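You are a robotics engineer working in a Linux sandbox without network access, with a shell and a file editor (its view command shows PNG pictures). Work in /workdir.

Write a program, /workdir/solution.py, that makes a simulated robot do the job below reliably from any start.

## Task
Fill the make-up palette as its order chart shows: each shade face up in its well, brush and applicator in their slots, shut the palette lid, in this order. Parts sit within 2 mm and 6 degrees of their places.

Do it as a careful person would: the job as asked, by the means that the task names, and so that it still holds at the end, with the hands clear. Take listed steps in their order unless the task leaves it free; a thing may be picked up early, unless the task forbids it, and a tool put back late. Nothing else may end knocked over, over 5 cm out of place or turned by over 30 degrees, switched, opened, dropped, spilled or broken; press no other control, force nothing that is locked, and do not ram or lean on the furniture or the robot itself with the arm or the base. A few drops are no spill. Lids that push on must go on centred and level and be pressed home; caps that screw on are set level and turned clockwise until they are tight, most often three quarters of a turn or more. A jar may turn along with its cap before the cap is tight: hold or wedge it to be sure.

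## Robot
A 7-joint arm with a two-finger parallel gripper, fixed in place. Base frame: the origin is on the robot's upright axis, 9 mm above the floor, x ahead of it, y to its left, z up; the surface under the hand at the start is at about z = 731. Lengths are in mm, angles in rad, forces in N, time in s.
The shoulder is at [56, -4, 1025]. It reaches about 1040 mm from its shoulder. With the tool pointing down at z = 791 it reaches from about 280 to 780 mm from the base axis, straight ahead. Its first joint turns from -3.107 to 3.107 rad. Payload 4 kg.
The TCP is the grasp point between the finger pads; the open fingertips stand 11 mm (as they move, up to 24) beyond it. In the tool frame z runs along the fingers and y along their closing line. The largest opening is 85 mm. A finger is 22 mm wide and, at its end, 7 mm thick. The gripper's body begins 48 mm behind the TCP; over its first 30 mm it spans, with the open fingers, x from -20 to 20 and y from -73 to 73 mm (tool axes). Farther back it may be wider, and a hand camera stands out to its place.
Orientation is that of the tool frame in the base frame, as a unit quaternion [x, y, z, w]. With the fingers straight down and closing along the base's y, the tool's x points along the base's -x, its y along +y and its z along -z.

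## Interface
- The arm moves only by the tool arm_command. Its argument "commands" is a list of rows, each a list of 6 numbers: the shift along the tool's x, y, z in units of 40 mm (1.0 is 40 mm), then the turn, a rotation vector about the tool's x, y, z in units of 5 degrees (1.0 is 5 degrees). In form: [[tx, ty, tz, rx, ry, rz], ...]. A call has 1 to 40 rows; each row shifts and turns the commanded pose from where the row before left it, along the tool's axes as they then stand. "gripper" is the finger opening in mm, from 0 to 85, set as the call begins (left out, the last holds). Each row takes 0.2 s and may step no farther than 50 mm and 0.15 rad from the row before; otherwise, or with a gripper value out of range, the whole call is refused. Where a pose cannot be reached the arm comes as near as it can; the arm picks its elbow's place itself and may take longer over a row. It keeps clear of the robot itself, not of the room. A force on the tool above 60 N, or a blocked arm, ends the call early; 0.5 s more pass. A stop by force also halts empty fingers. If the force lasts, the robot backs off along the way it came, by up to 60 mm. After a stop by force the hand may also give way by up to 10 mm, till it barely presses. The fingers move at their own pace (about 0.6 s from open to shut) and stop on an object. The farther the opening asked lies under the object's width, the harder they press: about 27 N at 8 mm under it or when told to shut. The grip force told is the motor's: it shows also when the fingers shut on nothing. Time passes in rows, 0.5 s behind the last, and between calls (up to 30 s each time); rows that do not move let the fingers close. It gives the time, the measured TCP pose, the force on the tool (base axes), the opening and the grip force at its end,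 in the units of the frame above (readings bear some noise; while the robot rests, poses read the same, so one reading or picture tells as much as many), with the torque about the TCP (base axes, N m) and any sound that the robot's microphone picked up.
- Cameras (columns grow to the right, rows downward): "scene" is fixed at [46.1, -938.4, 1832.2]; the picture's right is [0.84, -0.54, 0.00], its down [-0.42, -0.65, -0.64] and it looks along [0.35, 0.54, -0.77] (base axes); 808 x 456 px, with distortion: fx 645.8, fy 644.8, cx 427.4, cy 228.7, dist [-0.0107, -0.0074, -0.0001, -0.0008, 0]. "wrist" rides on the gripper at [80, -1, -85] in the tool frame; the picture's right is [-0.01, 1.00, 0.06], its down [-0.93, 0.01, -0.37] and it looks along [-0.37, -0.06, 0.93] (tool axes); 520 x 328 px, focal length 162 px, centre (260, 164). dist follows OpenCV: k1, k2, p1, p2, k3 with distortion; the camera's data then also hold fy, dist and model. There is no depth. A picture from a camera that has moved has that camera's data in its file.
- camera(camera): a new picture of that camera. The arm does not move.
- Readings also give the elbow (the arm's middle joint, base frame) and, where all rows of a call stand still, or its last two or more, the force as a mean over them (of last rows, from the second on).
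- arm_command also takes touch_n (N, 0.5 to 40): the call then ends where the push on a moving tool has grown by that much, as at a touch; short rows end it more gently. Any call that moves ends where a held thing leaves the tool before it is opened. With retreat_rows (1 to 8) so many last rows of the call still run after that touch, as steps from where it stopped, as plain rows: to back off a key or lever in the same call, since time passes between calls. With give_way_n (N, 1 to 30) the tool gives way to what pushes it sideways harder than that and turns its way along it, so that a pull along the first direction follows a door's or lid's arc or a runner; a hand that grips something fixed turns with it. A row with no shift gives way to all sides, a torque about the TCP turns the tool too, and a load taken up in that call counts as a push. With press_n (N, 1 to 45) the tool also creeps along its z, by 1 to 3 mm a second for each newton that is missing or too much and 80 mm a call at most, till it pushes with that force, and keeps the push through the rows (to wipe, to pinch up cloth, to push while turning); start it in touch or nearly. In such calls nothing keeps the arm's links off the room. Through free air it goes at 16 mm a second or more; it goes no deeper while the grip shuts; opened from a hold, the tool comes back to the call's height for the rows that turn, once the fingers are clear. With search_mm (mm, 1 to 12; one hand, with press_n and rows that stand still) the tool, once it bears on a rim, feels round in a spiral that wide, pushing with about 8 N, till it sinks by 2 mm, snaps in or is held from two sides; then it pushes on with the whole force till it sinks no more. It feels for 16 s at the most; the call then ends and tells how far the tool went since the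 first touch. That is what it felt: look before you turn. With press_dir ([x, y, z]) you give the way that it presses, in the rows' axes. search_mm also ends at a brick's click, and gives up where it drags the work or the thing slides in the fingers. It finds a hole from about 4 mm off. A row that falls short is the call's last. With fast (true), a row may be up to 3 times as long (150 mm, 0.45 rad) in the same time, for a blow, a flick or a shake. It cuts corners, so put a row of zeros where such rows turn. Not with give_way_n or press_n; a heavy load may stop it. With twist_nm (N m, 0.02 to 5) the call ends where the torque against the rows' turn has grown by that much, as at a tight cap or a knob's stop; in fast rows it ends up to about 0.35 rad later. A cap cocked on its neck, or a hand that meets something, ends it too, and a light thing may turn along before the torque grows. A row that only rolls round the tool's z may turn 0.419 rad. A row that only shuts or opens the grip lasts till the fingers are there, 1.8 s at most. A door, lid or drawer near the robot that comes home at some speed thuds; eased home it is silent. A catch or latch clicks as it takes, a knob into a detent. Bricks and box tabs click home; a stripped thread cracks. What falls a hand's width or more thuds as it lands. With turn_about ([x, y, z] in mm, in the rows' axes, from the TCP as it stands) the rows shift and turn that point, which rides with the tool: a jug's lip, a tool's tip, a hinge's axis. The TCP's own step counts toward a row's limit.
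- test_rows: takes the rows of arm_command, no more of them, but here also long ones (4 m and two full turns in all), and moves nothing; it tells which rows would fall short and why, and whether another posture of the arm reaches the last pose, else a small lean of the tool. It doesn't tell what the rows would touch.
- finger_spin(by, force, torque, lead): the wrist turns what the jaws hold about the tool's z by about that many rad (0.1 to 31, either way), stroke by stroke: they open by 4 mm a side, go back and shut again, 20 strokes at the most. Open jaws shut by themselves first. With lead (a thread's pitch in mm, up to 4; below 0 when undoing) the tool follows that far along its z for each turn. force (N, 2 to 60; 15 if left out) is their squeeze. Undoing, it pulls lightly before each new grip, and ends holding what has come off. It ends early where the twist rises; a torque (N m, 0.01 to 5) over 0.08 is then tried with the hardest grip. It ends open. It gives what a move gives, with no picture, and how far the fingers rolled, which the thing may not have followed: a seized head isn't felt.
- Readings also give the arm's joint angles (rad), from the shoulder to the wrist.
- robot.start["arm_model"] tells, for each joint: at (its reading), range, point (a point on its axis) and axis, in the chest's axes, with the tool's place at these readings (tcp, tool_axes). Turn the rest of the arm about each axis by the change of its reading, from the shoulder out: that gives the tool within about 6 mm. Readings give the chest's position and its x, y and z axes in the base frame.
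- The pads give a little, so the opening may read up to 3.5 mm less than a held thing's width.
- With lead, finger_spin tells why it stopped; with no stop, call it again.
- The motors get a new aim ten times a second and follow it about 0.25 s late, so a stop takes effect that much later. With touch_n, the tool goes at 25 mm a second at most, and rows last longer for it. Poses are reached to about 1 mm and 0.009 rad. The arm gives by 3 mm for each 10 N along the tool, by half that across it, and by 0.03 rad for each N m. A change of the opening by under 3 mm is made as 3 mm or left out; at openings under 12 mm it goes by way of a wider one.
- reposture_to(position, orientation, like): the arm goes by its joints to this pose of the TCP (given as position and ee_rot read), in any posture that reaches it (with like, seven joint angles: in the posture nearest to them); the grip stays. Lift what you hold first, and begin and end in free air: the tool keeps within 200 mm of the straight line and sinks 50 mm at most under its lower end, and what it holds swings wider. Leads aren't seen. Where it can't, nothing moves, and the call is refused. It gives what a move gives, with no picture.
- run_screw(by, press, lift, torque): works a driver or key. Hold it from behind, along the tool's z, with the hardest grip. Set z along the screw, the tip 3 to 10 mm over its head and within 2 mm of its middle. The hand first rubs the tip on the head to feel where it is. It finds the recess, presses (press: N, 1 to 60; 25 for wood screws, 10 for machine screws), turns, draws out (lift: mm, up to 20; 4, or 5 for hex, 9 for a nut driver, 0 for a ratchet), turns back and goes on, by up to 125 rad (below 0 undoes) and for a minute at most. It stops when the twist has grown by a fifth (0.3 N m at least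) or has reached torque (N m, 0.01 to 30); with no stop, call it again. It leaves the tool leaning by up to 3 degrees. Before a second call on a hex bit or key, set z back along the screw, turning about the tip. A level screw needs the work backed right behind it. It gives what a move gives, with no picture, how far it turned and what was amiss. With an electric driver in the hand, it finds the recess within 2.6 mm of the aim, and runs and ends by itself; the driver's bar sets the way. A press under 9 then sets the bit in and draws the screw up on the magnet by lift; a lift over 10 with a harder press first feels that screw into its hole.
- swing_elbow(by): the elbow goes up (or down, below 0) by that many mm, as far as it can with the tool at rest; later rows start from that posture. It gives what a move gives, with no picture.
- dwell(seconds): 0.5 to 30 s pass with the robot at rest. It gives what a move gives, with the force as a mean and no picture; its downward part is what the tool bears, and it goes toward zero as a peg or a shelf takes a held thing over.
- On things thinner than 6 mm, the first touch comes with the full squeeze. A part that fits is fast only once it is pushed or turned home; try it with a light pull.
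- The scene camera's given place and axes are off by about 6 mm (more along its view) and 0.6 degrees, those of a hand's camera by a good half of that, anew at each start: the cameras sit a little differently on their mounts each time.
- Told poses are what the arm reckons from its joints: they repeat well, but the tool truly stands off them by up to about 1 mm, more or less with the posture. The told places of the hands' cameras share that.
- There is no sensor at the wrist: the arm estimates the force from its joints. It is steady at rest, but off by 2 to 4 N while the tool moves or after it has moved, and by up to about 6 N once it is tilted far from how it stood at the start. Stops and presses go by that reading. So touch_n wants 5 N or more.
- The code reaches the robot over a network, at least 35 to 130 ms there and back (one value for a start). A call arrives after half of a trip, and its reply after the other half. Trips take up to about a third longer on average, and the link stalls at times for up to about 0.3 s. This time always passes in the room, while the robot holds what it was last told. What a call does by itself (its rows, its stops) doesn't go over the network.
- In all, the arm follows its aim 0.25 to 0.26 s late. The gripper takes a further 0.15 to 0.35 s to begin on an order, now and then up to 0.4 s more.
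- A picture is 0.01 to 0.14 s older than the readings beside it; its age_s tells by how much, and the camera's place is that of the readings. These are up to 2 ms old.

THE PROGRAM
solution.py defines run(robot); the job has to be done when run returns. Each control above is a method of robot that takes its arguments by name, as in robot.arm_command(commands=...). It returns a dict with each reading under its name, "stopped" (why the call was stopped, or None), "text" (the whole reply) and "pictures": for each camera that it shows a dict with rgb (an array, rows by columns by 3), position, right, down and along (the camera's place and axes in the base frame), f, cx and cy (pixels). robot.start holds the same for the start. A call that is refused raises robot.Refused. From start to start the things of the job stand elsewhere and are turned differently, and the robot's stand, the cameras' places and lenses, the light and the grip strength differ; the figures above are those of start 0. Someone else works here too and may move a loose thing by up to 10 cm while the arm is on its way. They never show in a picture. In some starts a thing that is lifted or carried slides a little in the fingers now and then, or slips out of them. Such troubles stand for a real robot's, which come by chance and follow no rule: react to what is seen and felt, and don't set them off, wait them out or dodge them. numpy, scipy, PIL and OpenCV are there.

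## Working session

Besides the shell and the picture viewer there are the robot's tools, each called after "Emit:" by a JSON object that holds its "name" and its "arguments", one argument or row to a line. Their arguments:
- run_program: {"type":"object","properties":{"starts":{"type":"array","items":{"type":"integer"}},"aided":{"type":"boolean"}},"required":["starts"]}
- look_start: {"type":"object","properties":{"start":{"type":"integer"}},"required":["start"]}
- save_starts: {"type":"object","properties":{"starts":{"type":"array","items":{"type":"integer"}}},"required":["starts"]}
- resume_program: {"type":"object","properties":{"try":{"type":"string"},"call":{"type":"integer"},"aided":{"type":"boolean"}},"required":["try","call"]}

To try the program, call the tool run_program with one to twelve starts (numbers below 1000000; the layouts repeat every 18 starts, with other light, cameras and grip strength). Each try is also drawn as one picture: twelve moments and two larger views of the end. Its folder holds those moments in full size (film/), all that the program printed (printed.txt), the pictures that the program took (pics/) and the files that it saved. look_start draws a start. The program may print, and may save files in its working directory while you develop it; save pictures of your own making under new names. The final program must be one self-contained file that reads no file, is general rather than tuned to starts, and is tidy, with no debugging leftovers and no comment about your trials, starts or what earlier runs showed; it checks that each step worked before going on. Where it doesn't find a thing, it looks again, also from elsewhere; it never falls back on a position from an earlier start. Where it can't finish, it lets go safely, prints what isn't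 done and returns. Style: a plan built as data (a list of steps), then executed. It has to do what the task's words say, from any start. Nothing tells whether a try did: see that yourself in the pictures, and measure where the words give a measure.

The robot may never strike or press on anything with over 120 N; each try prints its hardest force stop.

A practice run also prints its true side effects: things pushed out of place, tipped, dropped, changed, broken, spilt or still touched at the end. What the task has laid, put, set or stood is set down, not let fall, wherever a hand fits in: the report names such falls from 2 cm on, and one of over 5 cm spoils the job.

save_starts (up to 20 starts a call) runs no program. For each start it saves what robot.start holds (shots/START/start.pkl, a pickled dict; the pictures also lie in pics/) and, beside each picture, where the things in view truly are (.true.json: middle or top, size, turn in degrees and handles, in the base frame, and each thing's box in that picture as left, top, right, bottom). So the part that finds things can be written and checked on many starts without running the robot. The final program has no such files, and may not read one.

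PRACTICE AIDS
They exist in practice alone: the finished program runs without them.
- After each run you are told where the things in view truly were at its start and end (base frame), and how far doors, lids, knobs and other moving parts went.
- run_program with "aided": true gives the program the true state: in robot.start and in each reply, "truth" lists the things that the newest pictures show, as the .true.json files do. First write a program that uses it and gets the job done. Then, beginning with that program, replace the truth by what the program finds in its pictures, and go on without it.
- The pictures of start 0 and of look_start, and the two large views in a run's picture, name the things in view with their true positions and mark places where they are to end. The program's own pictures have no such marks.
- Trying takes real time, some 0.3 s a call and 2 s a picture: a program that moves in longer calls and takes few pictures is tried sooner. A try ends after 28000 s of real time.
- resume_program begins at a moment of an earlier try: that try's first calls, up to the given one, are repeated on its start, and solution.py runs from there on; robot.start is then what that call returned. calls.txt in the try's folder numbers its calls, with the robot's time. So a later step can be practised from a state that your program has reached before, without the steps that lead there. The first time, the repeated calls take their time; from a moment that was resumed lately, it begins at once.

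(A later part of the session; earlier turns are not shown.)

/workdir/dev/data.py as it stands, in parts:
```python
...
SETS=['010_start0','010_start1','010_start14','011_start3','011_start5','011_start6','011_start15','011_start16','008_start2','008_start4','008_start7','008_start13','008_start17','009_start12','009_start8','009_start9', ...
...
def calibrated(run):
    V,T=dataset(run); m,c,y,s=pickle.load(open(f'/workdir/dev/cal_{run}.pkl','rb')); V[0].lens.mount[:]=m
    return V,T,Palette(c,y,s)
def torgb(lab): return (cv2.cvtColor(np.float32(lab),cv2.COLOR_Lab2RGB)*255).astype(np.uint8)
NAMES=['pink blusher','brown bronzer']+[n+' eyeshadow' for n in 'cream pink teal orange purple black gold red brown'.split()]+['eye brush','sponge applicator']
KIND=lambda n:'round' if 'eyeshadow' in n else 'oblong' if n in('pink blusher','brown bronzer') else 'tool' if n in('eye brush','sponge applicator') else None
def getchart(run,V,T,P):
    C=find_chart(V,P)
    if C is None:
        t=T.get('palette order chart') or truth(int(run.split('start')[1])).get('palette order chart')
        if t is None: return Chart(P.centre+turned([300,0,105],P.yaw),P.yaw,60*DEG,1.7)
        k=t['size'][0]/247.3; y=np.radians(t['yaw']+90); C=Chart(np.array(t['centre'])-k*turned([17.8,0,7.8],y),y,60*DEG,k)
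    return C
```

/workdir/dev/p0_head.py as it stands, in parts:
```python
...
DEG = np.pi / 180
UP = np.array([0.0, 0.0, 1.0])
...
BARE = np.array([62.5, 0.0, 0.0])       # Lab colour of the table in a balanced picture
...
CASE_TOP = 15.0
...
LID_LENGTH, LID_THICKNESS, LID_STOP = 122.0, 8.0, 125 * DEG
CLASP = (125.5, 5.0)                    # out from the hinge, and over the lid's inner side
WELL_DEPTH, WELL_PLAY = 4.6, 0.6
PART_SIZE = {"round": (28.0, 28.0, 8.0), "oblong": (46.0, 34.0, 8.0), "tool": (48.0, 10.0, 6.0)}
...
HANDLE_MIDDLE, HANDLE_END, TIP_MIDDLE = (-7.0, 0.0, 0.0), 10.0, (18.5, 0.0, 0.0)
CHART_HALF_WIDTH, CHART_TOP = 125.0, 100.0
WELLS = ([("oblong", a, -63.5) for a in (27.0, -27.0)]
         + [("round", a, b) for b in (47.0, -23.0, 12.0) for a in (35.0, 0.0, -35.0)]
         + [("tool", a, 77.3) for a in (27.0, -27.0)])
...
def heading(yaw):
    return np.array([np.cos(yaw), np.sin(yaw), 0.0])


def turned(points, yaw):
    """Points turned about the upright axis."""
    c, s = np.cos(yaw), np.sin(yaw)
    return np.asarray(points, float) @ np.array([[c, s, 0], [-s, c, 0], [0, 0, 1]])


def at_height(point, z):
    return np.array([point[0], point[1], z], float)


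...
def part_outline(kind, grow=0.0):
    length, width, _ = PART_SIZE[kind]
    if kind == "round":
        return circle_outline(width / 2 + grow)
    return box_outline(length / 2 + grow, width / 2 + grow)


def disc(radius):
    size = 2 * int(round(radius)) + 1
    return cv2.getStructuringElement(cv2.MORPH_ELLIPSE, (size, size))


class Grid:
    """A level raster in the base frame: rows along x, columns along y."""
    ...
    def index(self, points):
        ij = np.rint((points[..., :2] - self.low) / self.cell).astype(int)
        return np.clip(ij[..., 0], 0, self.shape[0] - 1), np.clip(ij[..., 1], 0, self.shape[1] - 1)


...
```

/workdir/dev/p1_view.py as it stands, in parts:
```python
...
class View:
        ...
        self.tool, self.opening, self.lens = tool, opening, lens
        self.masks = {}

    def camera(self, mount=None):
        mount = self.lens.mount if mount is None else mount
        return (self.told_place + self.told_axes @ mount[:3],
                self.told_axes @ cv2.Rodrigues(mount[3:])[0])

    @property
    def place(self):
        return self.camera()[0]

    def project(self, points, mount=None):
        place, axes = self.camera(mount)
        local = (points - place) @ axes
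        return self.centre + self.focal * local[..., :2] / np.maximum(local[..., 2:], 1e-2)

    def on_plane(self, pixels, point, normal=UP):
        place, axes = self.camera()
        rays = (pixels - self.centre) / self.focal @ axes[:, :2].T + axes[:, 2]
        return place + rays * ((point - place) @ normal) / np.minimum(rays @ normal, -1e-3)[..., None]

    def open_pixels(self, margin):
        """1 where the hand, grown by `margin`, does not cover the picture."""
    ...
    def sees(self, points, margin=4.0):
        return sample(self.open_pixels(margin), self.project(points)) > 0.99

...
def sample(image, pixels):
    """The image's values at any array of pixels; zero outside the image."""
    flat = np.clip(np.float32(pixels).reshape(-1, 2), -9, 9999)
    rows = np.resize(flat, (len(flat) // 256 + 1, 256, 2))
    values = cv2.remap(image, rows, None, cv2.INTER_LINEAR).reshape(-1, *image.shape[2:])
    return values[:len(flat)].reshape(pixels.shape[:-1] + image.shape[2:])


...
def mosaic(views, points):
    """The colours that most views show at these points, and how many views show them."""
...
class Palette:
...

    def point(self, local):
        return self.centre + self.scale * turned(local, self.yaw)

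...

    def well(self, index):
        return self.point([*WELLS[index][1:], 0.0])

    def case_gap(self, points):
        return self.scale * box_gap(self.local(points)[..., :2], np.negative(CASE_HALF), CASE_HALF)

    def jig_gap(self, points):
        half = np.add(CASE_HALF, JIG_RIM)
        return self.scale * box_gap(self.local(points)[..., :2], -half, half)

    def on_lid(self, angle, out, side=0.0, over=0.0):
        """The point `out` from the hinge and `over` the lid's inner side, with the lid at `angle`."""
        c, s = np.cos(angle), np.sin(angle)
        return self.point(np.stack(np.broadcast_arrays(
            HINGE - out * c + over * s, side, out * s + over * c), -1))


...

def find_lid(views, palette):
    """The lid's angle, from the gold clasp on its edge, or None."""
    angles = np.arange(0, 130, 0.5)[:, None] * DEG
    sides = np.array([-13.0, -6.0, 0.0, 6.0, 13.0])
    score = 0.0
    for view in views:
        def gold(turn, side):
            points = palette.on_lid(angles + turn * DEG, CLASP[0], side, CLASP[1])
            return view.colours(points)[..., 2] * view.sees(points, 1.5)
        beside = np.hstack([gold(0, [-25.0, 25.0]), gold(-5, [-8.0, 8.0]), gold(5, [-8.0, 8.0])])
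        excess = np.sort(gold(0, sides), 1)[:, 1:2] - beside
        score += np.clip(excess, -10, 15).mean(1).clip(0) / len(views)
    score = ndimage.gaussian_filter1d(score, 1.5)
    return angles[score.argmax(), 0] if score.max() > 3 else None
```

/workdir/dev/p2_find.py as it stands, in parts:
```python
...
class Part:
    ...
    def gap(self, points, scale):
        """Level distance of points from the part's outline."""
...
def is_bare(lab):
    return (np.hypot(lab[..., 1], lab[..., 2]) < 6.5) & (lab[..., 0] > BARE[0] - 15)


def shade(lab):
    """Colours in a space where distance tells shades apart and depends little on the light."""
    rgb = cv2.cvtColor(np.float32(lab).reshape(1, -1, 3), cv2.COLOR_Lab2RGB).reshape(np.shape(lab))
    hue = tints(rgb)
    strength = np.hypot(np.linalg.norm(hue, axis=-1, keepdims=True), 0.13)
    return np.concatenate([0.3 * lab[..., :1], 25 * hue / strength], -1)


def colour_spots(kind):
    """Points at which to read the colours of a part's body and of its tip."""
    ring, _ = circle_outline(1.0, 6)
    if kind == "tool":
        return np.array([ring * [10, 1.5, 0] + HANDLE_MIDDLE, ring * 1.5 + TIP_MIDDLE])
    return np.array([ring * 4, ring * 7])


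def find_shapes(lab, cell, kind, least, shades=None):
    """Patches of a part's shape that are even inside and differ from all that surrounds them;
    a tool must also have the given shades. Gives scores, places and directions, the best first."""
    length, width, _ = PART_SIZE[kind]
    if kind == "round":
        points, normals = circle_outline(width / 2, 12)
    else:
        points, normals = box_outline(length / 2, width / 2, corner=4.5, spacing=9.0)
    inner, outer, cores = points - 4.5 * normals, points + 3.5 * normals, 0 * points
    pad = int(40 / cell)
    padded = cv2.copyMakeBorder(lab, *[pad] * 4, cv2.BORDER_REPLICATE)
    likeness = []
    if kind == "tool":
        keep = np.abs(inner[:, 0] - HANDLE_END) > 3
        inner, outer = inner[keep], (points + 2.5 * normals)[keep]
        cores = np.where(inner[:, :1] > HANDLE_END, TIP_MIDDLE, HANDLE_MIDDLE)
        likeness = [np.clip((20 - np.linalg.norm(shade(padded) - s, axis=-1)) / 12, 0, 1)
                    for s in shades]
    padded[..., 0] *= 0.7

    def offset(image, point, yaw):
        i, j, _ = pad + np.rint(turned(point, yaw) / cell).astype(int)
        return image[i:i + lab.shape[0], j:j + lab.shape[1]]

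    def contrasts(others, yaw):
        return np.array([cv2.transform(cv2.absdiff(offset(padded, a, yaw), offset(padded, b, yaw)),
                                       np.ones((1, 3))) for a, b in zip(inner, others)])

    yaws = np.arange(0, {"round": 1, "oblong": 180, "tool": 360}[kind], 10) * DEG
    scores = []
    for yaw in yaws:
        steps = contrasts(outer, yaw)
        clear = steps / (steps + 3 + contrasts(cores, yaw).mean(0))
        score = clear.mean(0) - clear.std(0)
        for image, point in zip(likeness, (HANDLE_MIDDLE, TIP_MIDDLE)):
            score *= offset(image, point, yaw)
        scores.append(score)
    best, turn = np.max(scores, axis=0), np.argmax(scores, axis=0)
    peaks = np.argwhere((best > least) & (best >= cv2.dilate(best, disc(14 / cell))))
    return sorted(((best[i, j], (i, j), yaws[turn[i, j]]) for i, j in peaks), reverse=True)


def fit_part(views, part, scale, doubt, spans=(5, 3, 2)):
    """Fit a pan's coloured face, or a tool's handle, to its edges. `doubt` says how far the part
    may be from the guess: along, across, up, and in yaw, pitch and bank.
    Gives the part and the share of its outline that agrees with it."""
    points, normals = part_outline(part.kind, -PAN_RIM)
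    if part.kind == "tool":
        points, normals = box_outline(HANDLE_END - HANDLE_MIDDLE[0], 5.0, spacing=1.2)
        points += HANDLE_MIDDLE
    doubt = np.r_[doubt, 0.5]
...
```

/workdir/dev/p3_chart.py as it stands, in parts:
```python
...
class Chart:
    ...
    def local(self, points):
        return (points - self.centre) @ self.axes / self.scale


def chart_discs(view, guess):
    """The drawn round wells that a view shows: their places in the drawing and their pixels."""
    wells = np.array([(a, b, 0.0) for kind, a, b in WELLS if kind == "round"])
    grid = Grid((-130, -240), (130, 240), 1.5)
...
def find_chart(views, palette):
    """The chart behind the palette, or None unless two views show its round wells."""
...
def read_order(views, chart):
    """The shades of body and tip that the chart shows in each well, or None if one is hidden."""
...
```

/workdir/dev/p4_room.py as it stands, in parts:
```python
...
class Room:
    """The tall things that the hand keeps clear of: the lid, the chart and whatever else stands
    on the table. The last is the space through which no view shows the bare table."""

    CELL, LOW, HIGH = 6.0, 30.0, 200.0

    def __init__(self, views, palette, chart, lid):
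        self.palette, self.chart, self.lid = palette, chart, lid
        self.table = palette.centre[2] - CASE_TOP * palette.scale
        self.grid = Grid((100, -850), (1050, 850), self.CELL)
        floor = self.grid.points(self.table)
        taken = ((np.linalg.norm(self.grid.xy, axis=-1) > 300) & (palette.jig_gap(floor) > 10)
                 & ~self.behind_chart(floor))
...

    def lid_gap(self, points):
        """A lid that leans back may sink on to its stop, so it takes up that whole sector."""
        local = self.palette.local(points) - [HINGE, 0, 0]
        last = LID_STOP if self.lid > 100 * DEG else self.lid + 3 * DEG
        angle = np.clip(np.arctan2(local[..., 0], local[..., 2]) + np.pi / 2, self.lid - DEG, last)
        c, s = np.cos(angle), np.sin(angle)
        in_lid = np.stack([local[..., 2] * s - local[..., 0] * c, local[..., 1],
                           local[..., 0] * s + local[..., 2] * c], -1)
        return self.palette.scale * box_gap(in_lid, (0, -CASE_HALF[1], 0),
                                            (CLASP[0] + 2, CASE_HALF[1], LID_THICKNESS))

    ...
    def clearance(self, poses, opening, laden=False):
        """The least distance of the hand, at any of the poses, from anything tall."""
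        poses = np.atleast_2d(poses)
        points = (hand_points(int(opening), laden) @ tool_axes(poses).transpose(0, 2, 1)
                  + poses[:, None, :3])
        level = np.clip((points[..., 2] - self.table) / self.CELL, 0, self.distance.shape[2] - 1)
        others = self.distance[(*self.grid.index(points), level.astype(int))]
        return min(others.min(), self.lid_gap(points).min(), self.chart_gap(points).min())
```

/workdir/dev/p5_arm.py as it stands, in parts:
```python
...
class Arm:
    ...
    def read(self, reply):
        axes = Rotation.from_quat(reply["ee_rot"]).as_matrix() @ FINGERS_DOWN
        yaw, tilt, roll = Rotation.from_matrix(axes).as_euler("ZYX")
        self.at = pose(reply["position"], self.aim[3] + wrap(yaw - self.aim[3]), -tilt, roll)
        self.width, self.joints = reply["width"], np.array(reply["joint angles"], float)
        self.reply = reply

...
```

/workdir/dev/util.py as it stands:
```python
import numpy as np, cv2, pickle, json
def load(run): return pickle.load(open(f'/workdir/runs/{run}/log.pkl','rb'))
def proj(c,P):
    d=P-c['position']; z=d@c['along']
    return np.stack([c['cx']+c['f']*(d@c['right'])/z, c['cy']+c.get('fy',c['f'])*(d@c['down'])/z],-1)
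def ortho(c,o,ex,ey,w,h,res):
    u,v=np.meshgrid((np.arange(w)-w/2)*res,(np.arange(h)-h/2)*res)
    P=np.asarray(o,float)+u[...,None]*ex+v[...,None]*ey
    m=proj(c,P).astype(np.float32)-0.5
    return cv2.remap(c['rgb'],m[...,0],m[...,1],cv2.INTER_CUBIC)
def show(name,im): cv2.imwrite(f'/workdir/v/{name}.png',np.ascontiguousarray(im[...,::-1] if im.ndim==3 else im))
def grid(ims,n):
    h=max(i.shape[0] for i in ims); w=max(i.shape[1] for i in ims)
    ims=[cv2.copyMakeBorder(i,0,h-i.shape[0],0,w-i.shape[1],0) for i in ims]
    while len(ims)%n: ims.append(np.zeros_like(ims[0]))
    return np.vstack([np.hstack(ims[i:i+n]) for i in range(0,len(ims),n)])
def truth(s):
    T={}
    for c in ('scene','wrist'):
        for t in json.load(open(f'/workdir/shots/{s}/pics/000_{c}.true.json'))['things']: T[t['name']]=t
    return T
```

View /workdir/v/a.png

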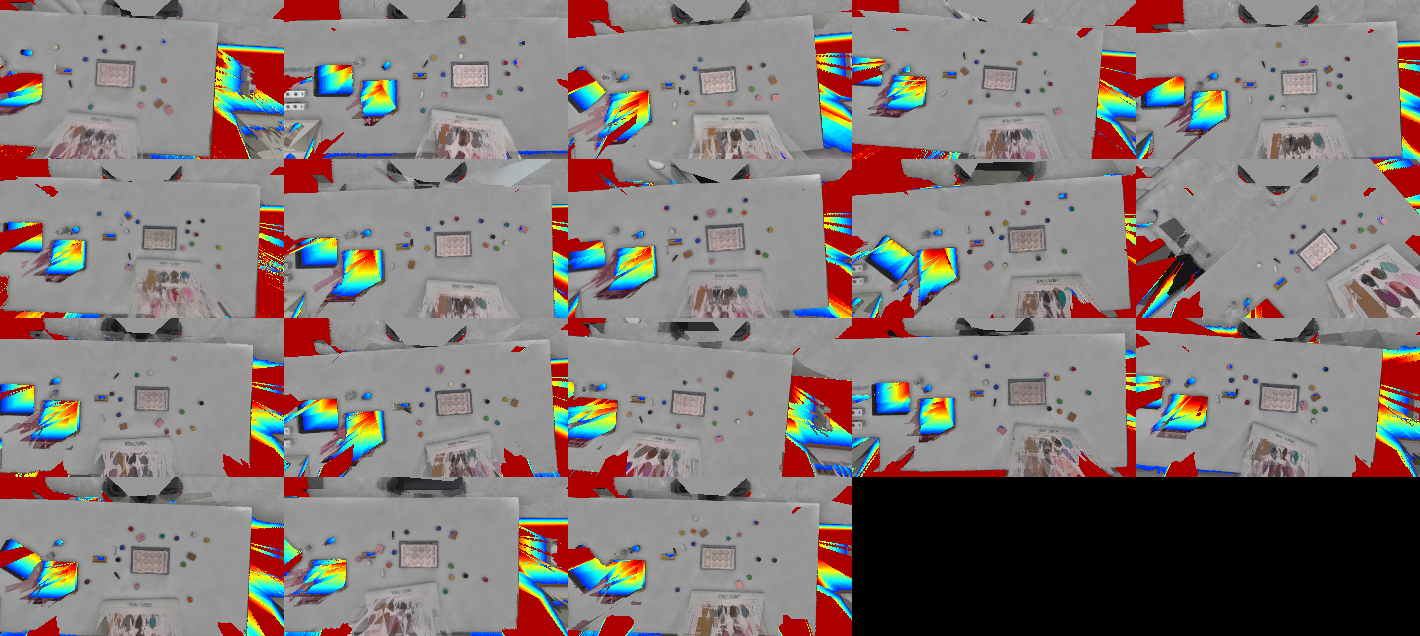

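```bash
cd /workdir/dev; python - <<'E'
s=open('p1_view.py').read()
a=s.index('def find_lid(')
s=s[:a]+'''def find_lid(views, palette, low, high):
    """The lid's angle between `low` and `high`, from the gold clasp on its edge, or None."""
    angles = np.arange(low, high, 0.5 * DEG)
    middles = palette.on_lid(angles[:, None], CLASP[0], 0.0, CLASP[1])
    left = palette.scale * heading(palette.yaw + np.pi / 2)
    score = 0.0
    for view in views:
        across = np.cross(middles - view.place, left)
        across *= 9 / np.linalg.norm(across, axis=-1, keepdims=True)
        points = np.hstack([middles + np.outer([-13, -6, 0, 6, 13, -25, 25], left),
                            middles - across, middles + across])
        gold = view.colours(points)[..., 2]
        excess = np.sort(gold[:, :5], 1)[:, 1] - np.sort(gold[:, 5:], 1)[:, 2]
        score += np.clip(excess, 0, 15) * view.sees(points, 1.5).all(1)
    score = ndimage.gaussian_filter1d(score, 2.0)
    return min(angles[score.argmax()], LID_STOP) if score.max() > 12 else None
'''
open('p1_view.py','w').write(s)
s=open('p4_room.py').read()
a=s.index('    CELL, LOW'); b=s.index('    def lid_gap')
s=s[:a]+'''    CELL, LOW, HIGH = 6.0, 60.0, 200.0

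    def __init__(self, views, palette, chart, lid, parts):
        self.palette, self.chart, self.lid = palette, chart, lid
        self.grid = Grid((100, -850), (1050, 850), self.CELL)
        floor = self.grid.points(palette.table)
        taken = np.all([np.any([view.sees(floor) for view in views], axis=0),
                        np.linalg.norm(self.grid.xy, axis=-1) > 320,
                        palette.jig_gap(floor) > 10, ~chart.hides(floor)]
                       + [part.gap(floor, palette.scale) > 12 for part in parts], axis=0)
        bare = [cv2.erode(np.float32(is_bare(view.lab)), disc(1)) * view.open_pixels(4.0)
                for view in views]
        solid = []
        for height in np.arange(0, self.HIGH + 60, self.CELL):
            for view, image in zip(views, bare):
                taken[taken] = sample(image, view.project(floor[taken] + height * UP)) < 0.5
            solid.append(taken & (height <= self.HIGH))
        things, _ = ndimage.label(np.dstack(solid))
        tall = (things > 0) & np.isin(things, things[..., int(self.LOW / self.CELL)])
        self.distance = (ndimage.distance_transform_edt(~tall) - 1.5) * self.CELL

'''+s[b:]
s=s.replace("        level = np.clip((points[..., 2] - self.table) / self.CELL, 0, self.distance.shape[2] - 1)\n","        height = points[..., 2] - self.palette.table\n        level = np.clip(height / self.CELL, 0, self.distance.shape[2] - 1)\n")
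open('p4_room.py','w').write(s)
s=open('p3_chart.py').read()
s=s.replace('''self.axes / self.scale
''','''self.axes / self.scale

    def hides(self, points):
        local = self.local(points)
        return (local[..., 2] < 3) & (np.abs(local[..., 1]) < CHART_HALF_WIDTH + 10)
''',1)
open('p3_chart.py','w').write(s)
s=open('p1_view.py').read()
s=s.replace('''    def point(self, local):
        return self.centre + self.scale * turned''','''    @property
    def table(self):
        return self.centre[2] - CASE_TOP * self.scale

    def point(self, local):
        return self.centre + self.scale * turned''',1)
s=s.replace('''    def well(self, index):
        return self.point([*WELLS[index][1:], 0.0])
''','''    def size(self, kind):
        return self.scale * np.array(PART_SIZE[kind])

    def seat(self, well):
        """The middle of the top face of the part that sits in this well."""
        kind, a, b = WELLS[well]
        return self.point([a, b, PART_SIZE[kind][2] - WELL_DEPTH])

    def part_top(self, kind, point):
        """How high the top of a part is that lies flat at this place."""
        if self.case_gap(point) > 0:
            return self.table + self.size(kind)[2]
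        seats = np.array([self.seat(i) for i, well in enumerate(WELLS) if well[0] == kind])
        if np.linalg.norm((seats - point)[:, :2], axis=1).min() < 4:
            return seats[0, 2]
        return self.centre[2] + self.size(kind)[2]
''',1)
open('p1_view.py','w').write(s)
s=open('p2_find.py').read()
s=s.replace('''def fit_part(''','''def find_parts(views, grid, palette, chart, order):
    """The loose and the seated parts within the grid, and the cells that something covers."""
    points = grid.points(palette.table + 7.5 * palette.scale)
    lab, _ = mosaic(views, points)
    bare = np.float32(is_bare(lab) | (palette.jig_gap(points) < 0))
    in_the_open = cv2.blur(bare, (int(110 / grid.cell),) * 2) > 0.45
    wanted = [("round", 0.55, None), ("oblong", 0.55, None)]
    wanted += [("tool", 0.4, order[i]) for i, well in enumerate(WELLS) if well[0] == "tool"]
    shapes = [(score, spot, yaw, kind) for kind, least, shades in wanted
              for score, spot, yaw in find_shapes(lab, grid.cell / palette.scale, kind, least, shades)]
    parts = []
    for score, spot, yaw, kind in sorted(shapes, key=lambda shape: (shape[3] == "tool", -shape[0])):
        part = Part(kind, points[spot], yaw)
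        spots = part.point(colour_spots(kind), palette.scale)
        if (not in_the_open[spot] or chart.hides(part.centre)
                or any(other.gap(spots, palette.scale).min() < 0 for other in parts)):
            continue
        colours = np.median(lab[grid.index(spots)], axis=1)
        unlike = np.linalg.norm(order - shade(colours), axis=-1).max(1)
        unlike[[well[0] != kind for well in WELLS]] = np.inf
        part.well = int(unlike.argmin()) if unlike.min() < (13 if kind == "tool" else 9) else -1
        part.doubt = unlike.min() + 20 * (1 - score)
        if part.well >= 0 or score > 0.7:
            parts.append(part)
    eye = np.mean([view.place for view in views], axis=0)
    for part in parts:
        for _ in range(2):
            ray = part.centre - eye
            part.centre = eye + ray * (palette.part_top(part.kind, part.centre) - eye[2]) / ray[2]
    return parts, points[~is_bare(lab)]


def fit_part(''',1)
open('p2_find.py','w').write(s)
E
cat > t7.py <<'E'
from data import *
order0=None
for run in SETS:
    V,T,P=calibrated(run); t0=time.time(); P.centre[2]+=1.2
    ang=[t['now'] for d in load(run)[:13] for t in d['truth'] if t['name']=='palette lid'][-1]
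    f=lambda vs,a=60:(lambda a:a and round(float(a/DEG-ang),1))(find_lid(vs,P,a*DEG,130*DEG))
    C=find_chart(V,P); order=read_order(V,C) if C else None
    if order is None: order=order0; C=getchart(run,V,T,P)
    order0=order
    def judge(parts):
        ok=[];bad=[]
        for p in parts:
            if p.well<0: 
                if min(np.linalg.norm((p.centre-T[n+' eyeshadow']['centre'])[:2]) for n in('blue','green'))>8: bad.append(('spare',p.kind,p.centre[:2].astype(int).tolist()))
                continue
            if np.linalg.norm((p.centre-T[NAMES[p.well]]['centre'])[:2])<12: ok.append((round(float(p.doubt),1),p.well))
            else: bad.append((NAMES[p.well][:6],p.centre[:2].astype(int).tolist(),round(float(p.doubt),1)))
        return len(ok),sorted(ok)[-2:],bad
    parts,_=find_parts(V,Grid((250,-700),(920,720),2.),P,C,order)
    print(run,ang,f(V[:13]),f(V[11:12],ang-15),*judge(parts),round(time.time()-t0,1))
    print('      ',*judge(find_parts(V[8:9],Grid(P.centre-200,P.centre+200,2.),P,C,order)[0]))
E
python t7.py
```

```text
010_start0 111.2 -0.7 1.5 12 [(10.2, 0), (11.4, 12)] [('eye br', [375, 456], 18.5), ('eye br', [707, 86], 20.8), ('eye br', [611, -248], 19.2), ('eye br', [787, 428], 20.5), ('sponge', [729, -655], 23.0), ('sponge', [594, -61], 22.5), ('eye br', [731, 143], 23.2), ('eye br', [613, -180], 22.5), ('sponge', [556, -55], 22.9), ('sponge', [619, -74], 24.1)] 2.9
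       3 [(7.0, 9), (7.2, 10)] [('eye br', [613, -158], 17.7), ('eye br', [607, -256], 18.6), ('eye br', [619, -73], 19.0), ('sponge', [471, -260], 21.0), ('sponge', [587, -59], 21.7)]
010_start1 112.3 2.7 3.0 13 [(8.2, 0), (9.1, 11)] [('eye br', [623, 178], 18.2), ('eye br', [621, 347], 18.8), ('eye br', [621, 254], 18.5), ('sponge', [818, -390], 19.5), ('sponge', [777, -187], 20.9)] 2.6
       1 [(6.2, 2)] [('eye br', [621, 240], 15.9), ('eye br', [619, 355], 18.1), ('eye br', [621, 284], 16.2), ('eye br', [621, 180], 18.4), ('sponge', [651, 130], 21.5)]
010_start14 119.6 -1.1 None 13 [(7.7, 12), (7.8, 0)] [('eye br', [651, 78], 19.7), ('sponge', [659, -26], 18.2), ('eye br', [588, -695], 19.2), ('eye br', [327, 635], 18.5), ('eye br', [649, 136], 19.5), ('sponge', [622, 152], 21.1), ('eye br', [659, 34], 20.2), ('sponge', [578, 148], 21.5), ('sponge', [512, 115], 21.5), ('sponge', [542, 146], 21.8), ('eye br', [512, 647], 21.0)] 2.6
       4 [(7.9, 7), (10.1, 8)] [('eye br', [651, 67], 17.3), ('eye br', [649, 130], 17.4), ('sponge', [657, -24], 18.7), ('eye br', [661, 9], 19.3), ('sponge', [629, 152], 21.6), ('sponge', [633, -48], 21.2)]
011_start3 117.9 -0.9 -15.0 13 [(9.8, 2), (10.1, 11)] [('eye br', [632, 18], 17.3), ('eye br', [628, -48], 20.0), ('sponge', [634, 42], 20.7), ('eye br', [638, 98], 19.0), ('eye br', [417, 655], 21.9), ('sponge', [578, -635], 20.6), ('sponge', [785, -548], 23.7), ('sponge', [624, 122], 21.5), ('eye br', [649, 633], 20.7)] 2.5
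       4 [(7.4, 7), (8.8, 3)] [('eye br', [629, 8], 14.8), ('eye br', [625, -50], 16.4), ('eye br', [637, 100], 16.5), ('eye br', [635, 52], 16.0), ('sponge', [521, 128], 22.6), ('sponge', [579, 124], 22.0)]
011_start5 113.5 -0.5 -0.0 13 [(9.1, 2), (13.9, 12)] [('sponge', [830, -615], 16.0), ('sponge', [842, -663], 19.7), ('sponge', [797, -627], 19.2), ('sponge', [876, -605], 16.4), ('sponge', [892, -579], 18.7), ('sponge', [842, -641], 23.7), ('sponge', [524, 214], 24.6), ('sponge', [613, 202], 22.0), ('eye br', [661, 148], 22.0)] 2.4
       6 [(6.8, 7), (10.1, 2)] [('cream ', [621, 169], 16.4), ('eye br', [662, 112], 19.2), ('eye br', [660, 202], 20.0), ('sponge', [576, 101], 21.2), ('sponge', [614, 207], 21.7), ('sponge', [562, 205], 22.3), ('eye br', [664, 56], 21.3), ('sponge', [586, 156], 21.7), ('sponge', [641, 67], 23.0), ('sponge', [574, 143], 22.3)]
011_start6 114.1 0.4 2.5 12 [(12.4, 11), (14.2, 12)] [('brown ', [821, -560], 16.6), ('sponge', [799, -605], 16.3), ('sponge', [763, -643], 15.8), ('sponge', [733, -76], 18.1), ('eye br', [638, 170], 18.4), ('eye br', [636, 25], 20.6), ('sponge', [733, -643], 16.6), ('eye br', [636, 82], 18.9), ('sponge', [713, -655], 18.4), ('sponge', [837, -536], 20.8), ('sponge', [757, -58], 18.9), ('sponge', [725, -701], 23.6), ('sponge', [773, -623], 18.6), ('sponge', [904, 375], 20.6)] 2.6
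       4 [(7.4, 7), (10.8, 11)] [('eye br', [634, 22], 16.0), ('eye br', [636, 110], 16.8), ('eye br', [640, 183], 19.1), ('sponge', [642, 217], 16.7), ('eye br', [638, 58], 23.7)]
011_start15 118.4 0.1 2.0 13 [(11.2, 11), (16.1, 12)] [('eye br', [681, 92], 21.9), ('eye br', [681, 148], 18.8), ('eye br', [677, 250], 22.9)] 2.7
       4 [(5.4, 6), (5.5, 8)] [('eye br', [683, 91], 16.2), ('eye br', [681, 183], 18.0), ('eye br', [681, 137], 18.0), ('eye br', [677, 239], 18.8)]
011_start16 120.2 -0.2 -0.0 13 [(10.2, 11), (13.9, 12)] [('eye br', [649, 17], 17.2), ('eye br', [643, 110], 19.3), ('eye br', [331, 681], 19.2), ('eye br', [548, 691], 21.3), ('eye br', [606, 695], 21.7), ('sponge', [614, 198], 22.8), ('eye br', [450, 685], 22.2)] 2.6
       2 [(3.3, 7), (6.9, 3)] [('eye br', [651, 7], 16.5), ('eye br', [639, 178], 15.9), ('eye br', [641, 105], 19.4), ('sponge', [439, 15], 17.8)]
008_start2 125.0 -1.0 -8.0 13 [(10.2, 0), (14.5, 12)] [('black ', [268, -397], 12.0), ('sponge', [872, -519], 14.9), ('eye br', [649, 220], 17.5), ('eye br', [647, 282], 19.2), ('eye br', [641, -137], 18.3), ('eye br', [653, 130], 21.2), ('eye br', [655, 180], 20.8), ('sponge', [880, -619], 22.7), ('sponge', [693, -215], 22.7)] 2.7
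       3 [(6.0, 8), (8.0, 7)] [('eye br', [654, 128], 17.2), ('eye br', [646, 219], 17.4), ('eye br', [644, 283], 18.7), ('eye br', [652, 181], 18.4)]
008_start4 118.1 -2.6 None 13 [(8.9, 12), (9.2, 11)] [('black ', [673, -415], 11.4), ('eye br', [711, 273], 18.4), ('eye br', [262, 713], 20.5)] 3.0
       3 [(5.1, 9), (5.3, 3)] [('sponge', [743, 229], 22.4), ('sponge', [621, 353], 23.7), ('eye br', [711, 265], 22.7)]
008_start7 116.6 -0.6 1.5 13 [(10.4, 9), (16.0, 12)] [('eye br', [651, 136], 19.7), ('eye br', [651, 48], 19.0), ('eye br', [882, -602], 22.8), ('eye br', [647, -8], 20.4), ('eye br', [795, -393], 21.8), ('sponge', [852, -689], 19.5), ('eye br', [622, 659], 20.2), ('eye br', [775, 655], 20.3)] 2.8
       3 [(9.3, 0), (10.7, 2)] [('eye br', [645, -10], 15.0), ('eye br', [649, 125], 15.9), ('eye br', [649, 41], 16.2)]
008_start13 112.2 -1.2 None 13 [(8.9, 1), (9.8, 11)] [('eye br', [673, 194], 16.9), ('sponge', [916, -621], 17.4), ('eye br', [673, 240], 17.6), ('eye br', [679, 154], 18.1), ('eye br', [679, 104], 18.0), ('eye br', [630, -181], 23.6)] 2.5
       2 [(4.2, 10), (8.3, 2)] [('eye br', [677, 97], 16.0), ('eye br', [673, 147], 15.9), ('eye br', [669, 249], 17.6), ('eye br', [671, 219], 21.6), ('sponge', [575, 240], 21.2), ('sponge', [555, 115], 20.6), ('sponge', [677, 207], 21.7), ('sponge', [645, 265], 21.0), ('sponge', [565, 195], 21.3), ('sponge', [635, 88], 22.3), ('sponge', [590, 140], 22.6), ('sponge', [625, 244], 23.3)]
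008_start17 113.3 -0.8 2.0 13 [(9.2, 12), (11.4, 11)] [('eye br', [673, -202], 16.4), ('eye br', [890, 454], 17.9), ('eye br', [675, -156], 18.5), ('eye br', [510, 486], 18.4), ('eye br', [833, 456], 19.1), ('sponge', [579, -41], 19.5), ('sponge', [667, -216], 19.3), ('eye br', [685, -71], 19.1), ('eye br', [767, 460], 21.4), ('sponge', [665, -43], 20.7), ('sponge', [632, -49], 21.0), ('eye br', [689, 468], 22.2), ('sponge', [631, -215], 20.3), ('eye br', [815, -695], 22.4), ('sponge', [544, -210], 22.1)] 2.7
       5 [(5.4, 4), (7.9, 9)] [('eye br', [666, -217], 18.6), ('eye br', [682, -66], 15.8), ('eye br', [674, -153], 15.6), ('sponge', [586, -44], 20.3), ('sponge', [633, -218], 20.1), ('sponge', [654, -42], 20.6), ('sponge', [544, -207], 21.1), ('sponge', [595, -60], 22.0), ('sponge', [626, -50], 22.0), ('sponge', [580, -67], 21.9), ('sponge', [574, -199], 23.6)]
009_start12 125.0 -3.5 0.0 12 [(9.7, 1), (10.2, 2)] [('sponge', [804, -313], 16.7), ('eye br', [617, 116], 16.5), ('sponge', [733, -494], 18.0), ('sponge', [912, 554], 17.5), ('eye br', [615, 283], 18.4), ('eye br', [613, 224], 18.4), ('sponge', [886, 522], 17.1), ('sponge', [584, -114], 15.7), ('eye br', [838, -426], 22.5), ('eye br', [783, -273], 22.5), ('eye br', [613, 174], 20.7), ('eye br', [566, -143], 24.0), ('sponge', [592, 307], 21.8), ('eye br', [574, -118], 22.7), ('sponge', [834, -378], 19.4), ('sponge', [781, -492], 19.7), ('sponge', [512, 98], 22.5)] 3.0
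       4 [(6.0, 3), (9.8, 11)] [('eye br', [614, 289], 18.3), ('eye br', [616, 186], 16.2), ('eye br', [616, 112], 15.8), ('sponge', [590, 303], 19.7), ('sponge', [531, 299], 21.5), ('sponge', [582, 98], 21.2), ('sponge', [479, 122], 21.6), ('sponge', [485, 299], 21.7), ('sponge', [480, 269], 22.6)]
009_start8 125.0 -0.0 0.0 13 [(9.1, 11), (9.2, 2)] [('black ', [481, -530], 9.1), ('black ', [467, -507], 13.0), ('black ', [501, -546], 15.3), ('eye br', [649, -86], 16.8), ('eye br', [657, 72], 16.6), ('eye br', [657, 18], 15.9), ('eye br', [759, -472], 19.5), ('eye br', [870, 585], 17.8), ('sponge', [616, 93], 18.5), ('sponge', [769, -492], 18.1), ('sponge', [818, -655], 19.4), ('sponge', [552, 101], 20.4), ('eye br', [799, 593], 20.4), ('sponge', [626, -69], 21.9), ('sponge', [802, -547], 20.1), ('sponge', [571, 76], 21.6), ('sponge', [555, -73], 21.7), ('sponge', [519, -58], 21.7)] 2.8
       2 [(5.5, 10), (5.6, 0)] [('eye br', [646, -89], 13.8), ('eye br', [660, 93], 19.8), ('eye br', [656, 24], 17.5), ('eye br', [650, -15], 14.7), ('sponge', [612, 86], 19.5), ('sponge', [572, 41], 18.9), ('sponge', [542, -34], 19.8), ('sponge', [555, 102], 20.3), ('sponge', [561, -4], 19.9), ('sponge', [642, 77], 19.8), ('sponge', [530, -82], 20.1), ('sponge', [598, -76], 22.2), ('sponge', [521, -53], 20.3), ('sponge', [528, 73], 21.1), ('sponge', [611, -99], 19.6), ('sponge', [561, 73], 20.4), ('sponge', [595, -23], 22.2), ('sponge', [612, -38], 23.9), ('sponge', [595, 14], 22.9)]
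009_start9 121.1 -0.1 1.0 13 [(10.0, 12), (11.5, 2)] [('eye br', [677, 134], 17.8), ('sponge', [842, -691], 16.4), ('sponge', [846, -553], 17.7), ('eye br', [673, -42], 19.8), ('eye br', [854, -527], 21.5), ('sponge', [673, 48], 20.1), ('sponge', [647, 152], 20.5), ('eye br', [679, 98], 22.8), ('sponge', [564, 154], 21.4), ('sponge', [641, -56], 22.7)] 2.9
       5 [(6.0, 3), (17.9, 11)] [('eye br', [669, -46], 18.3), ('eye br', [677, 136], 17.0), ('eye br', [671, 33], 16.5), ('eye br', [677, 96], 19.7), ('sponge', [562, 154], 21.4), ('sponge', [653, 152], 22.3)]
009_start10 125.0 -1.0 0.0 13 [(8.9, 2), (9.2, 11)] [('sponge', [639, -50], 18.3), ('sponge', [597, -150], 20.9), ('eye br', [834, 553], 21.8), ('eye br', [639, -132], 19.8), ('eye br', [456, 561], 20.5), ('sponge', [639, 50], 21.0), ('sponge', [826, -605], 20.8), ('eye br', [365, 567], 19.9), ('sponge', [858, -667], 21.5), ('sponge', [593, 42], 22.7), ('sponge', [500, -146], 20.7), ('sponge', [834, -631], 22.8), ('sponge', [588, -127], 23.1), ('sponge', [533, 42], 22.7), ('sponge', [794, -561], 22.5), ('eye br', [619, -482], 22.0)] 2.9
       4 [(6.1, 11), (7.0, 10)] [('eye br', [638, 48], 17.0), ('eye br', [638, -126], 16.9), ('eye br', [638, -33], 17.4), ('sponge', [439, 151], 21.7), ('eye br', [640, -95], 21.7), ('sponge', [498, -146], 21.1), ('sponge', [589, 45], 22.0), ('sponge', [518, 24], 21.2), ('sponge', [507, -77], 21.0), ('sponge', [562, 36], 21.8)]
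009_start11 118.4 0.1 0.5 13 [(8.9, 3), (12.0, 0)] [('sponge', [826, -663], 13.5), ('eye br', [393, 663], 16.4), ('sponge', [757, 160], 18.0), ('sponge', [779, 204], 18.1), ('eye br', [578, -561], 23.8), ('sponge', [866, -589], 18.4), ('sponge', [526, 144], 22.7), ('sponge', [628, 142], 22.4), ('sponge', [592, 144], 22.7), ('sponge', [645, -34], 22.3)] 2.6
       4 [(6.6, 4), (8.5, 3)] [('eye br', [648, 0], 20.3), ('eye br', [650, 123], 19.0), ('sponge', [516, -33], 21.2), ('eye br', [646, -37], 20.8), ('eye br', [596, 143], 21.5), ('sponge', [520, -13], 22.4), ('sponge', [624, -49], 22.7), ('eye br', [544, 145], 22.7), ('sponge', [632, 143], 24.2), ('sponge', [648, 44], 22.7)]
```

```bash
cd /workdir/dev; cat > t8.py <<'E'
from data import *
ims=[]
for run,n in (('010_start0','cream eyeshadow'),('010_start0','teal eyeshadow'),('011_start6','pink blusher'),('009_start12','sponge applicator'),('011_start15','sponge applicator')):
    V,T,P=calibrated(run); c=np.array(T[n]['centre']); pts=Grid(c-60,c+60,1).points(c[2]+3)
    vs=[v for v in V if v.sees(c)][:9]
    ims+=[torgb(mosaic(V,pts)[0])]+[torgb(v.colours(pts)) for v in vs]+[np.zeros((120,120,3),np.uint8)]*(9-len(vs))
show('a',grid(ims,10))
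E
python t8.py
```

```text
(no output)
```

View /workdir/v/a.png

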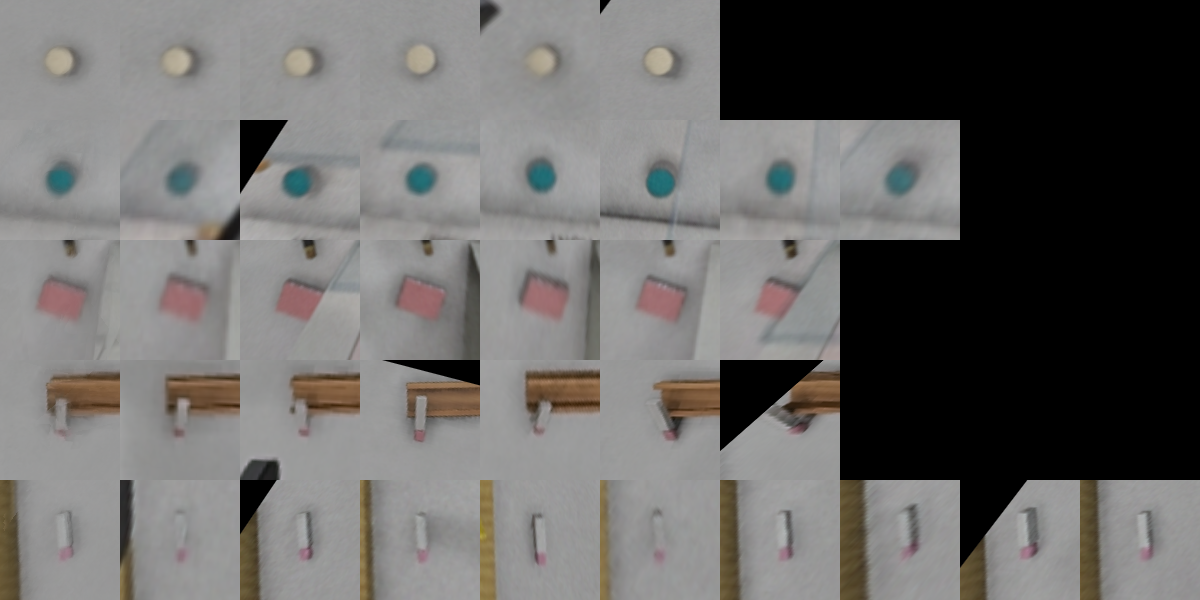

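```bash
cd /workdir/dev; cat > t8.py <<'E'
from data import *
for run in ('010_start0','011_start6'):
    V,T,P=calibrated(run); C=find_chart(V,P); order=read_order(V,C)
    parts,_=find_parts(V,Grid((250,-700),(920,720),2.),P,C,order)
    for i,n in enumerate(NAMES):
        c=np.array(T[n]['centre'])
        if not any(p.well==i and np.linalg.norm(p.centre-c)<14 for p in parts):
            G=Grid(c-60,c+60,2); lab=mosaic(V,G.points(c[2]+3))[0]
            print(run,n,find_shapes(lab,2/P.scale,KIND(n),0.3,order[i])[:2],np.linalg.norm(order-shade(lab[30,30]),axis=-1).max(1))
for run in SETS[:8]:
    V,T,P=calibrated(run); C=find_chart(V,P); order=read_order(V,C); o=[]
    for i in (11,12):
        t=T[NAMES[i]]; c=at_height(t['centre'],P.table+7); 
        y=np.radians(t['yaw']+90); y=y if np.cos(y)>0 else y+np.pi
        s=shade(np.median(mosaic(V,c+P.scale*turned(colour_spots('tool'),y))[0],1))
        o+=[np.linalg.norm(s-order[i],axis=1).round(1)]
    print(run,o,'table/plate vs app',np.linalg.norm(order[12]-shade(BARE),axis=1).round(1),np.linalg.norm(order[12]-shade(mosaic(V,P.point([[0,-88,0]]))[0][0]),axis=1).round(1),'jig vs brush',np.linalg.norm(order[11]-shade(mosaic(V,P.point([[0,-103,-8]]))[0][0]),axis=1).round(1))
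E
python t8.py
```

```text
011_start6 pink blusher [(np.float32(0.5341592), (np.int64(31), np.int64(31)), np.float64(1.2217304763960306))] [ 2.78 12.32 17.14  6.64 41.31 11.81 27.83 21.17 19.26  7.84 10.93 22.76 23.11]
010_start0 [array([1.5, 6.5], dtype=float32), array([2.9, 3.5], dtype=float32)] table/plate vs app [ 3.5 17.1] [10.8 10.6] jig vs brush [ 7.6 21.1]
010_start1 [array([1.1, 6.2], dtype=float32), array([2.4, 3.3], dtype=float32)] table/plate vs app [ 5.1 18.4] [11.6 11.5] jig vs brush [ 7.6 24.8]
010_start14 [array([1.5, 5.4], dtype=float32), array([3.3, 2.1], dtype=float32)] table/plate vs app [ 5.5 17.2] [13.1  9.8] jig vs brush [ 7.3 25.3]
011_start3 [array([1.4, 6.5], dtype=float32), array([2.4, 5.8], dtype=float32)] table/plate vs app [ 4.4 16.9] [11.8 10. ] jig vs brush [ 6.5 23.1]
011_start5 [array([1.9, 5.7], dtype=float32), array([1.4, 6.3], dtype=float32)] table/plate vs app [ 3.6 16.6] [ 9.5 11.3] jig vs brush [ 8.9 23.1]
011_start6 [array([2.7, 8.4], dtype=float32), array([3.3, 4.6], dtype=float32)] table/plate vs app [ 4.6 16.8] [11.9 11.9] jig vs brush [ 6.1 22.2]
011_start15 [array([1.9, 6.7], dtype=float32), array([4.3, 8.5], dtype=float32)] table/plate vs app [ 5.3 17.8] [13.1 11.6] jig vs brush [ 7.5 23.6]
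011_start16 [array([1.6, 7.3], dtype=float32), array([1.6, 4.8], dtype=float32)] table/plate vs app [ 4.1 17.6] [11.6 11.1] jig vs brush [ 6.7 23.2]
```

```bash
cd /workdir/dev; python - <<'E'
s=open('p2_find.py').read()
s=s.replace("inner, outer, cores = points - 4.5 * normals, points + 3.5 * normals, 0 * points","inner, outer, cores = points - 4.5 * normals, points + (1.5 + width / 9) * normals, 0 * points")
s=s.replace("inner, outer = inner[keep], (points + 2.5 * normals)[keep]","inner, outer = inner[keep], outer[keep]")
s=s.replace('''        likeness = [np.clip((20 - np.linalg.norm(shade(padded) - s, axis=-1)) / 12, 0, 1)
                    for s in shades]
''','''        handle, tip = (np.clip((limit - np.linalg.norm(shade(padded) - wanted, axis=-1)) / 4, 0, 1)
                       for wanted, limit in zip(shades, (9, 12.5)))
        likeness = [(handle, (-17, 0, 0)), (handle, (3, 0, 0)), (tip, TIP_MIDDLE)]
''')
s=s.replace("for image, point in zip(likeness, (HANDLE_MIDDLE, TIP_MIDDLE)):","for image, point in likeness:")
s=s.replace('''        part.well = int(unlike.argmin()) if unlike.min() < (13 if kind == "tool" else 9) else -1
        part.doubt = unlike.min() + 20 * (1 - score)
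        if part.well >= 0 or score > 0.7:
''','''        around = bare[grid.index(part.point(part_outline(kind, 9.0)[0], palette.scale))].mean()
        part.well = int(unlike.argmin()) if unlike.min() < 9 or kind == "tool" else -1
        part.doubt = min(unlike.min(), 9) + 20 * (1 - score) + 6 * (1 - around)
        if part.doubt < (21 if kind == "tool" else 16):
''')
open('p2_find.py','w').write(s)
s=open('t7.py').read()
s=s.replace("return len(ok),sorted(ok)[-2:],bad","return len(ok),sorted(ok)[-2:],len(bad),sorted(bad,key=lambda b:b[-1] if b[0]!='spare' else 0)[:2]").replace("print(run,ang,f(V[:13]),f(V[11:12],ang-15),*judge(parts),round(time.time()-t0,1))","print(run[4:],*judge(parts),end='')").replace("print('      ',*judge(find_parts(V[8:9],Grid(P.centre-200,P.centre+200,2.),P,C,order)[0]))","print(' |',*judge(find_parts(V[8:9],Grid(P.centre-200,P.centre+200,2.),P,C,order)[0])[2:])")
open('t7.py','w').write(s)
E
python t7.py
```

```text
start0 13 [(11.6, 11), (11.9, 12)] 0 [] | 0 []
start1 13 [(8.1, 0), (9.1, 11)] 0 [] | 0 []
start14 13 [(7.7, 11), (7.8, 12)] 1 [('spare', 'round', [561, -632])] | 0 []
start3 13 [(9.8, 2), (9.9, 11)] 0 [] | 0 []
start5 13 [(9.2, 2), (13.9, 12)] 2 [('brown ', [611, -185], 14.3), ('sponge', [795, -631], 20.5)] | 0 []
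start6 13 [(11.7, 11), (14.2, 12)] 1 [('sponge', [737, -657], 18.9)] | 0 []
start15 13 [(12.3, 11), (16.1, 12)] 0 [] | 0 []
start16 13 [(10.1, 11), (14.9, 12)] 1 [('black ', [541, -409], 13.8)] | 0 []
start2 13 [(10.1, 0), (12.8, 12)] 0 [] | 0 []
start4 13 [(8.9, 11), (8.9, 12)] 1 [('black ', [673, -415], 11.4)] | 0 []
start7 13 [(10.1, 9), (16.0, 12)] 1 [('sponge', [858, -665], 20.4)] | 0 []
start13 13 [(8.7, 1), (12.0, 11)] 1 [('sponge', [920, -617], 19.1)] | 1 [('eye br', [673, 155], 19.3)]
start17 13 [(9.4, 12), (11.4, 11)] 0 [] | 0 []
start12 12 [(9.9, 1), (10.2, 2)] 4 [('black ', [519, -387], 15.2), ('sponge', [586, -116], 18.2)] | 0 []
start8 13 [(9.3, 2), (10.4, 11)] 2 [('black ', [481, -532], 11.5), ('black ', [467, -507], 14.1)] | 1 [('eye br', [650, -21], 18.2)]
start9 13 [(9.6, 11), (11.3, 2)] 3 [('black ', [487, -483], 13.2), ('black ', [497, -509], 15.5)] | 0 []
start10 13 [(9.1, 2), (9.1, 11)] 0 [] | 0 []
start11 13 [(8.7, 3), (11.8, 0)] 3 [('sponge', [830, -661], 18.3), ('sponge', [866, -589], 20.8)] | 0 []
```

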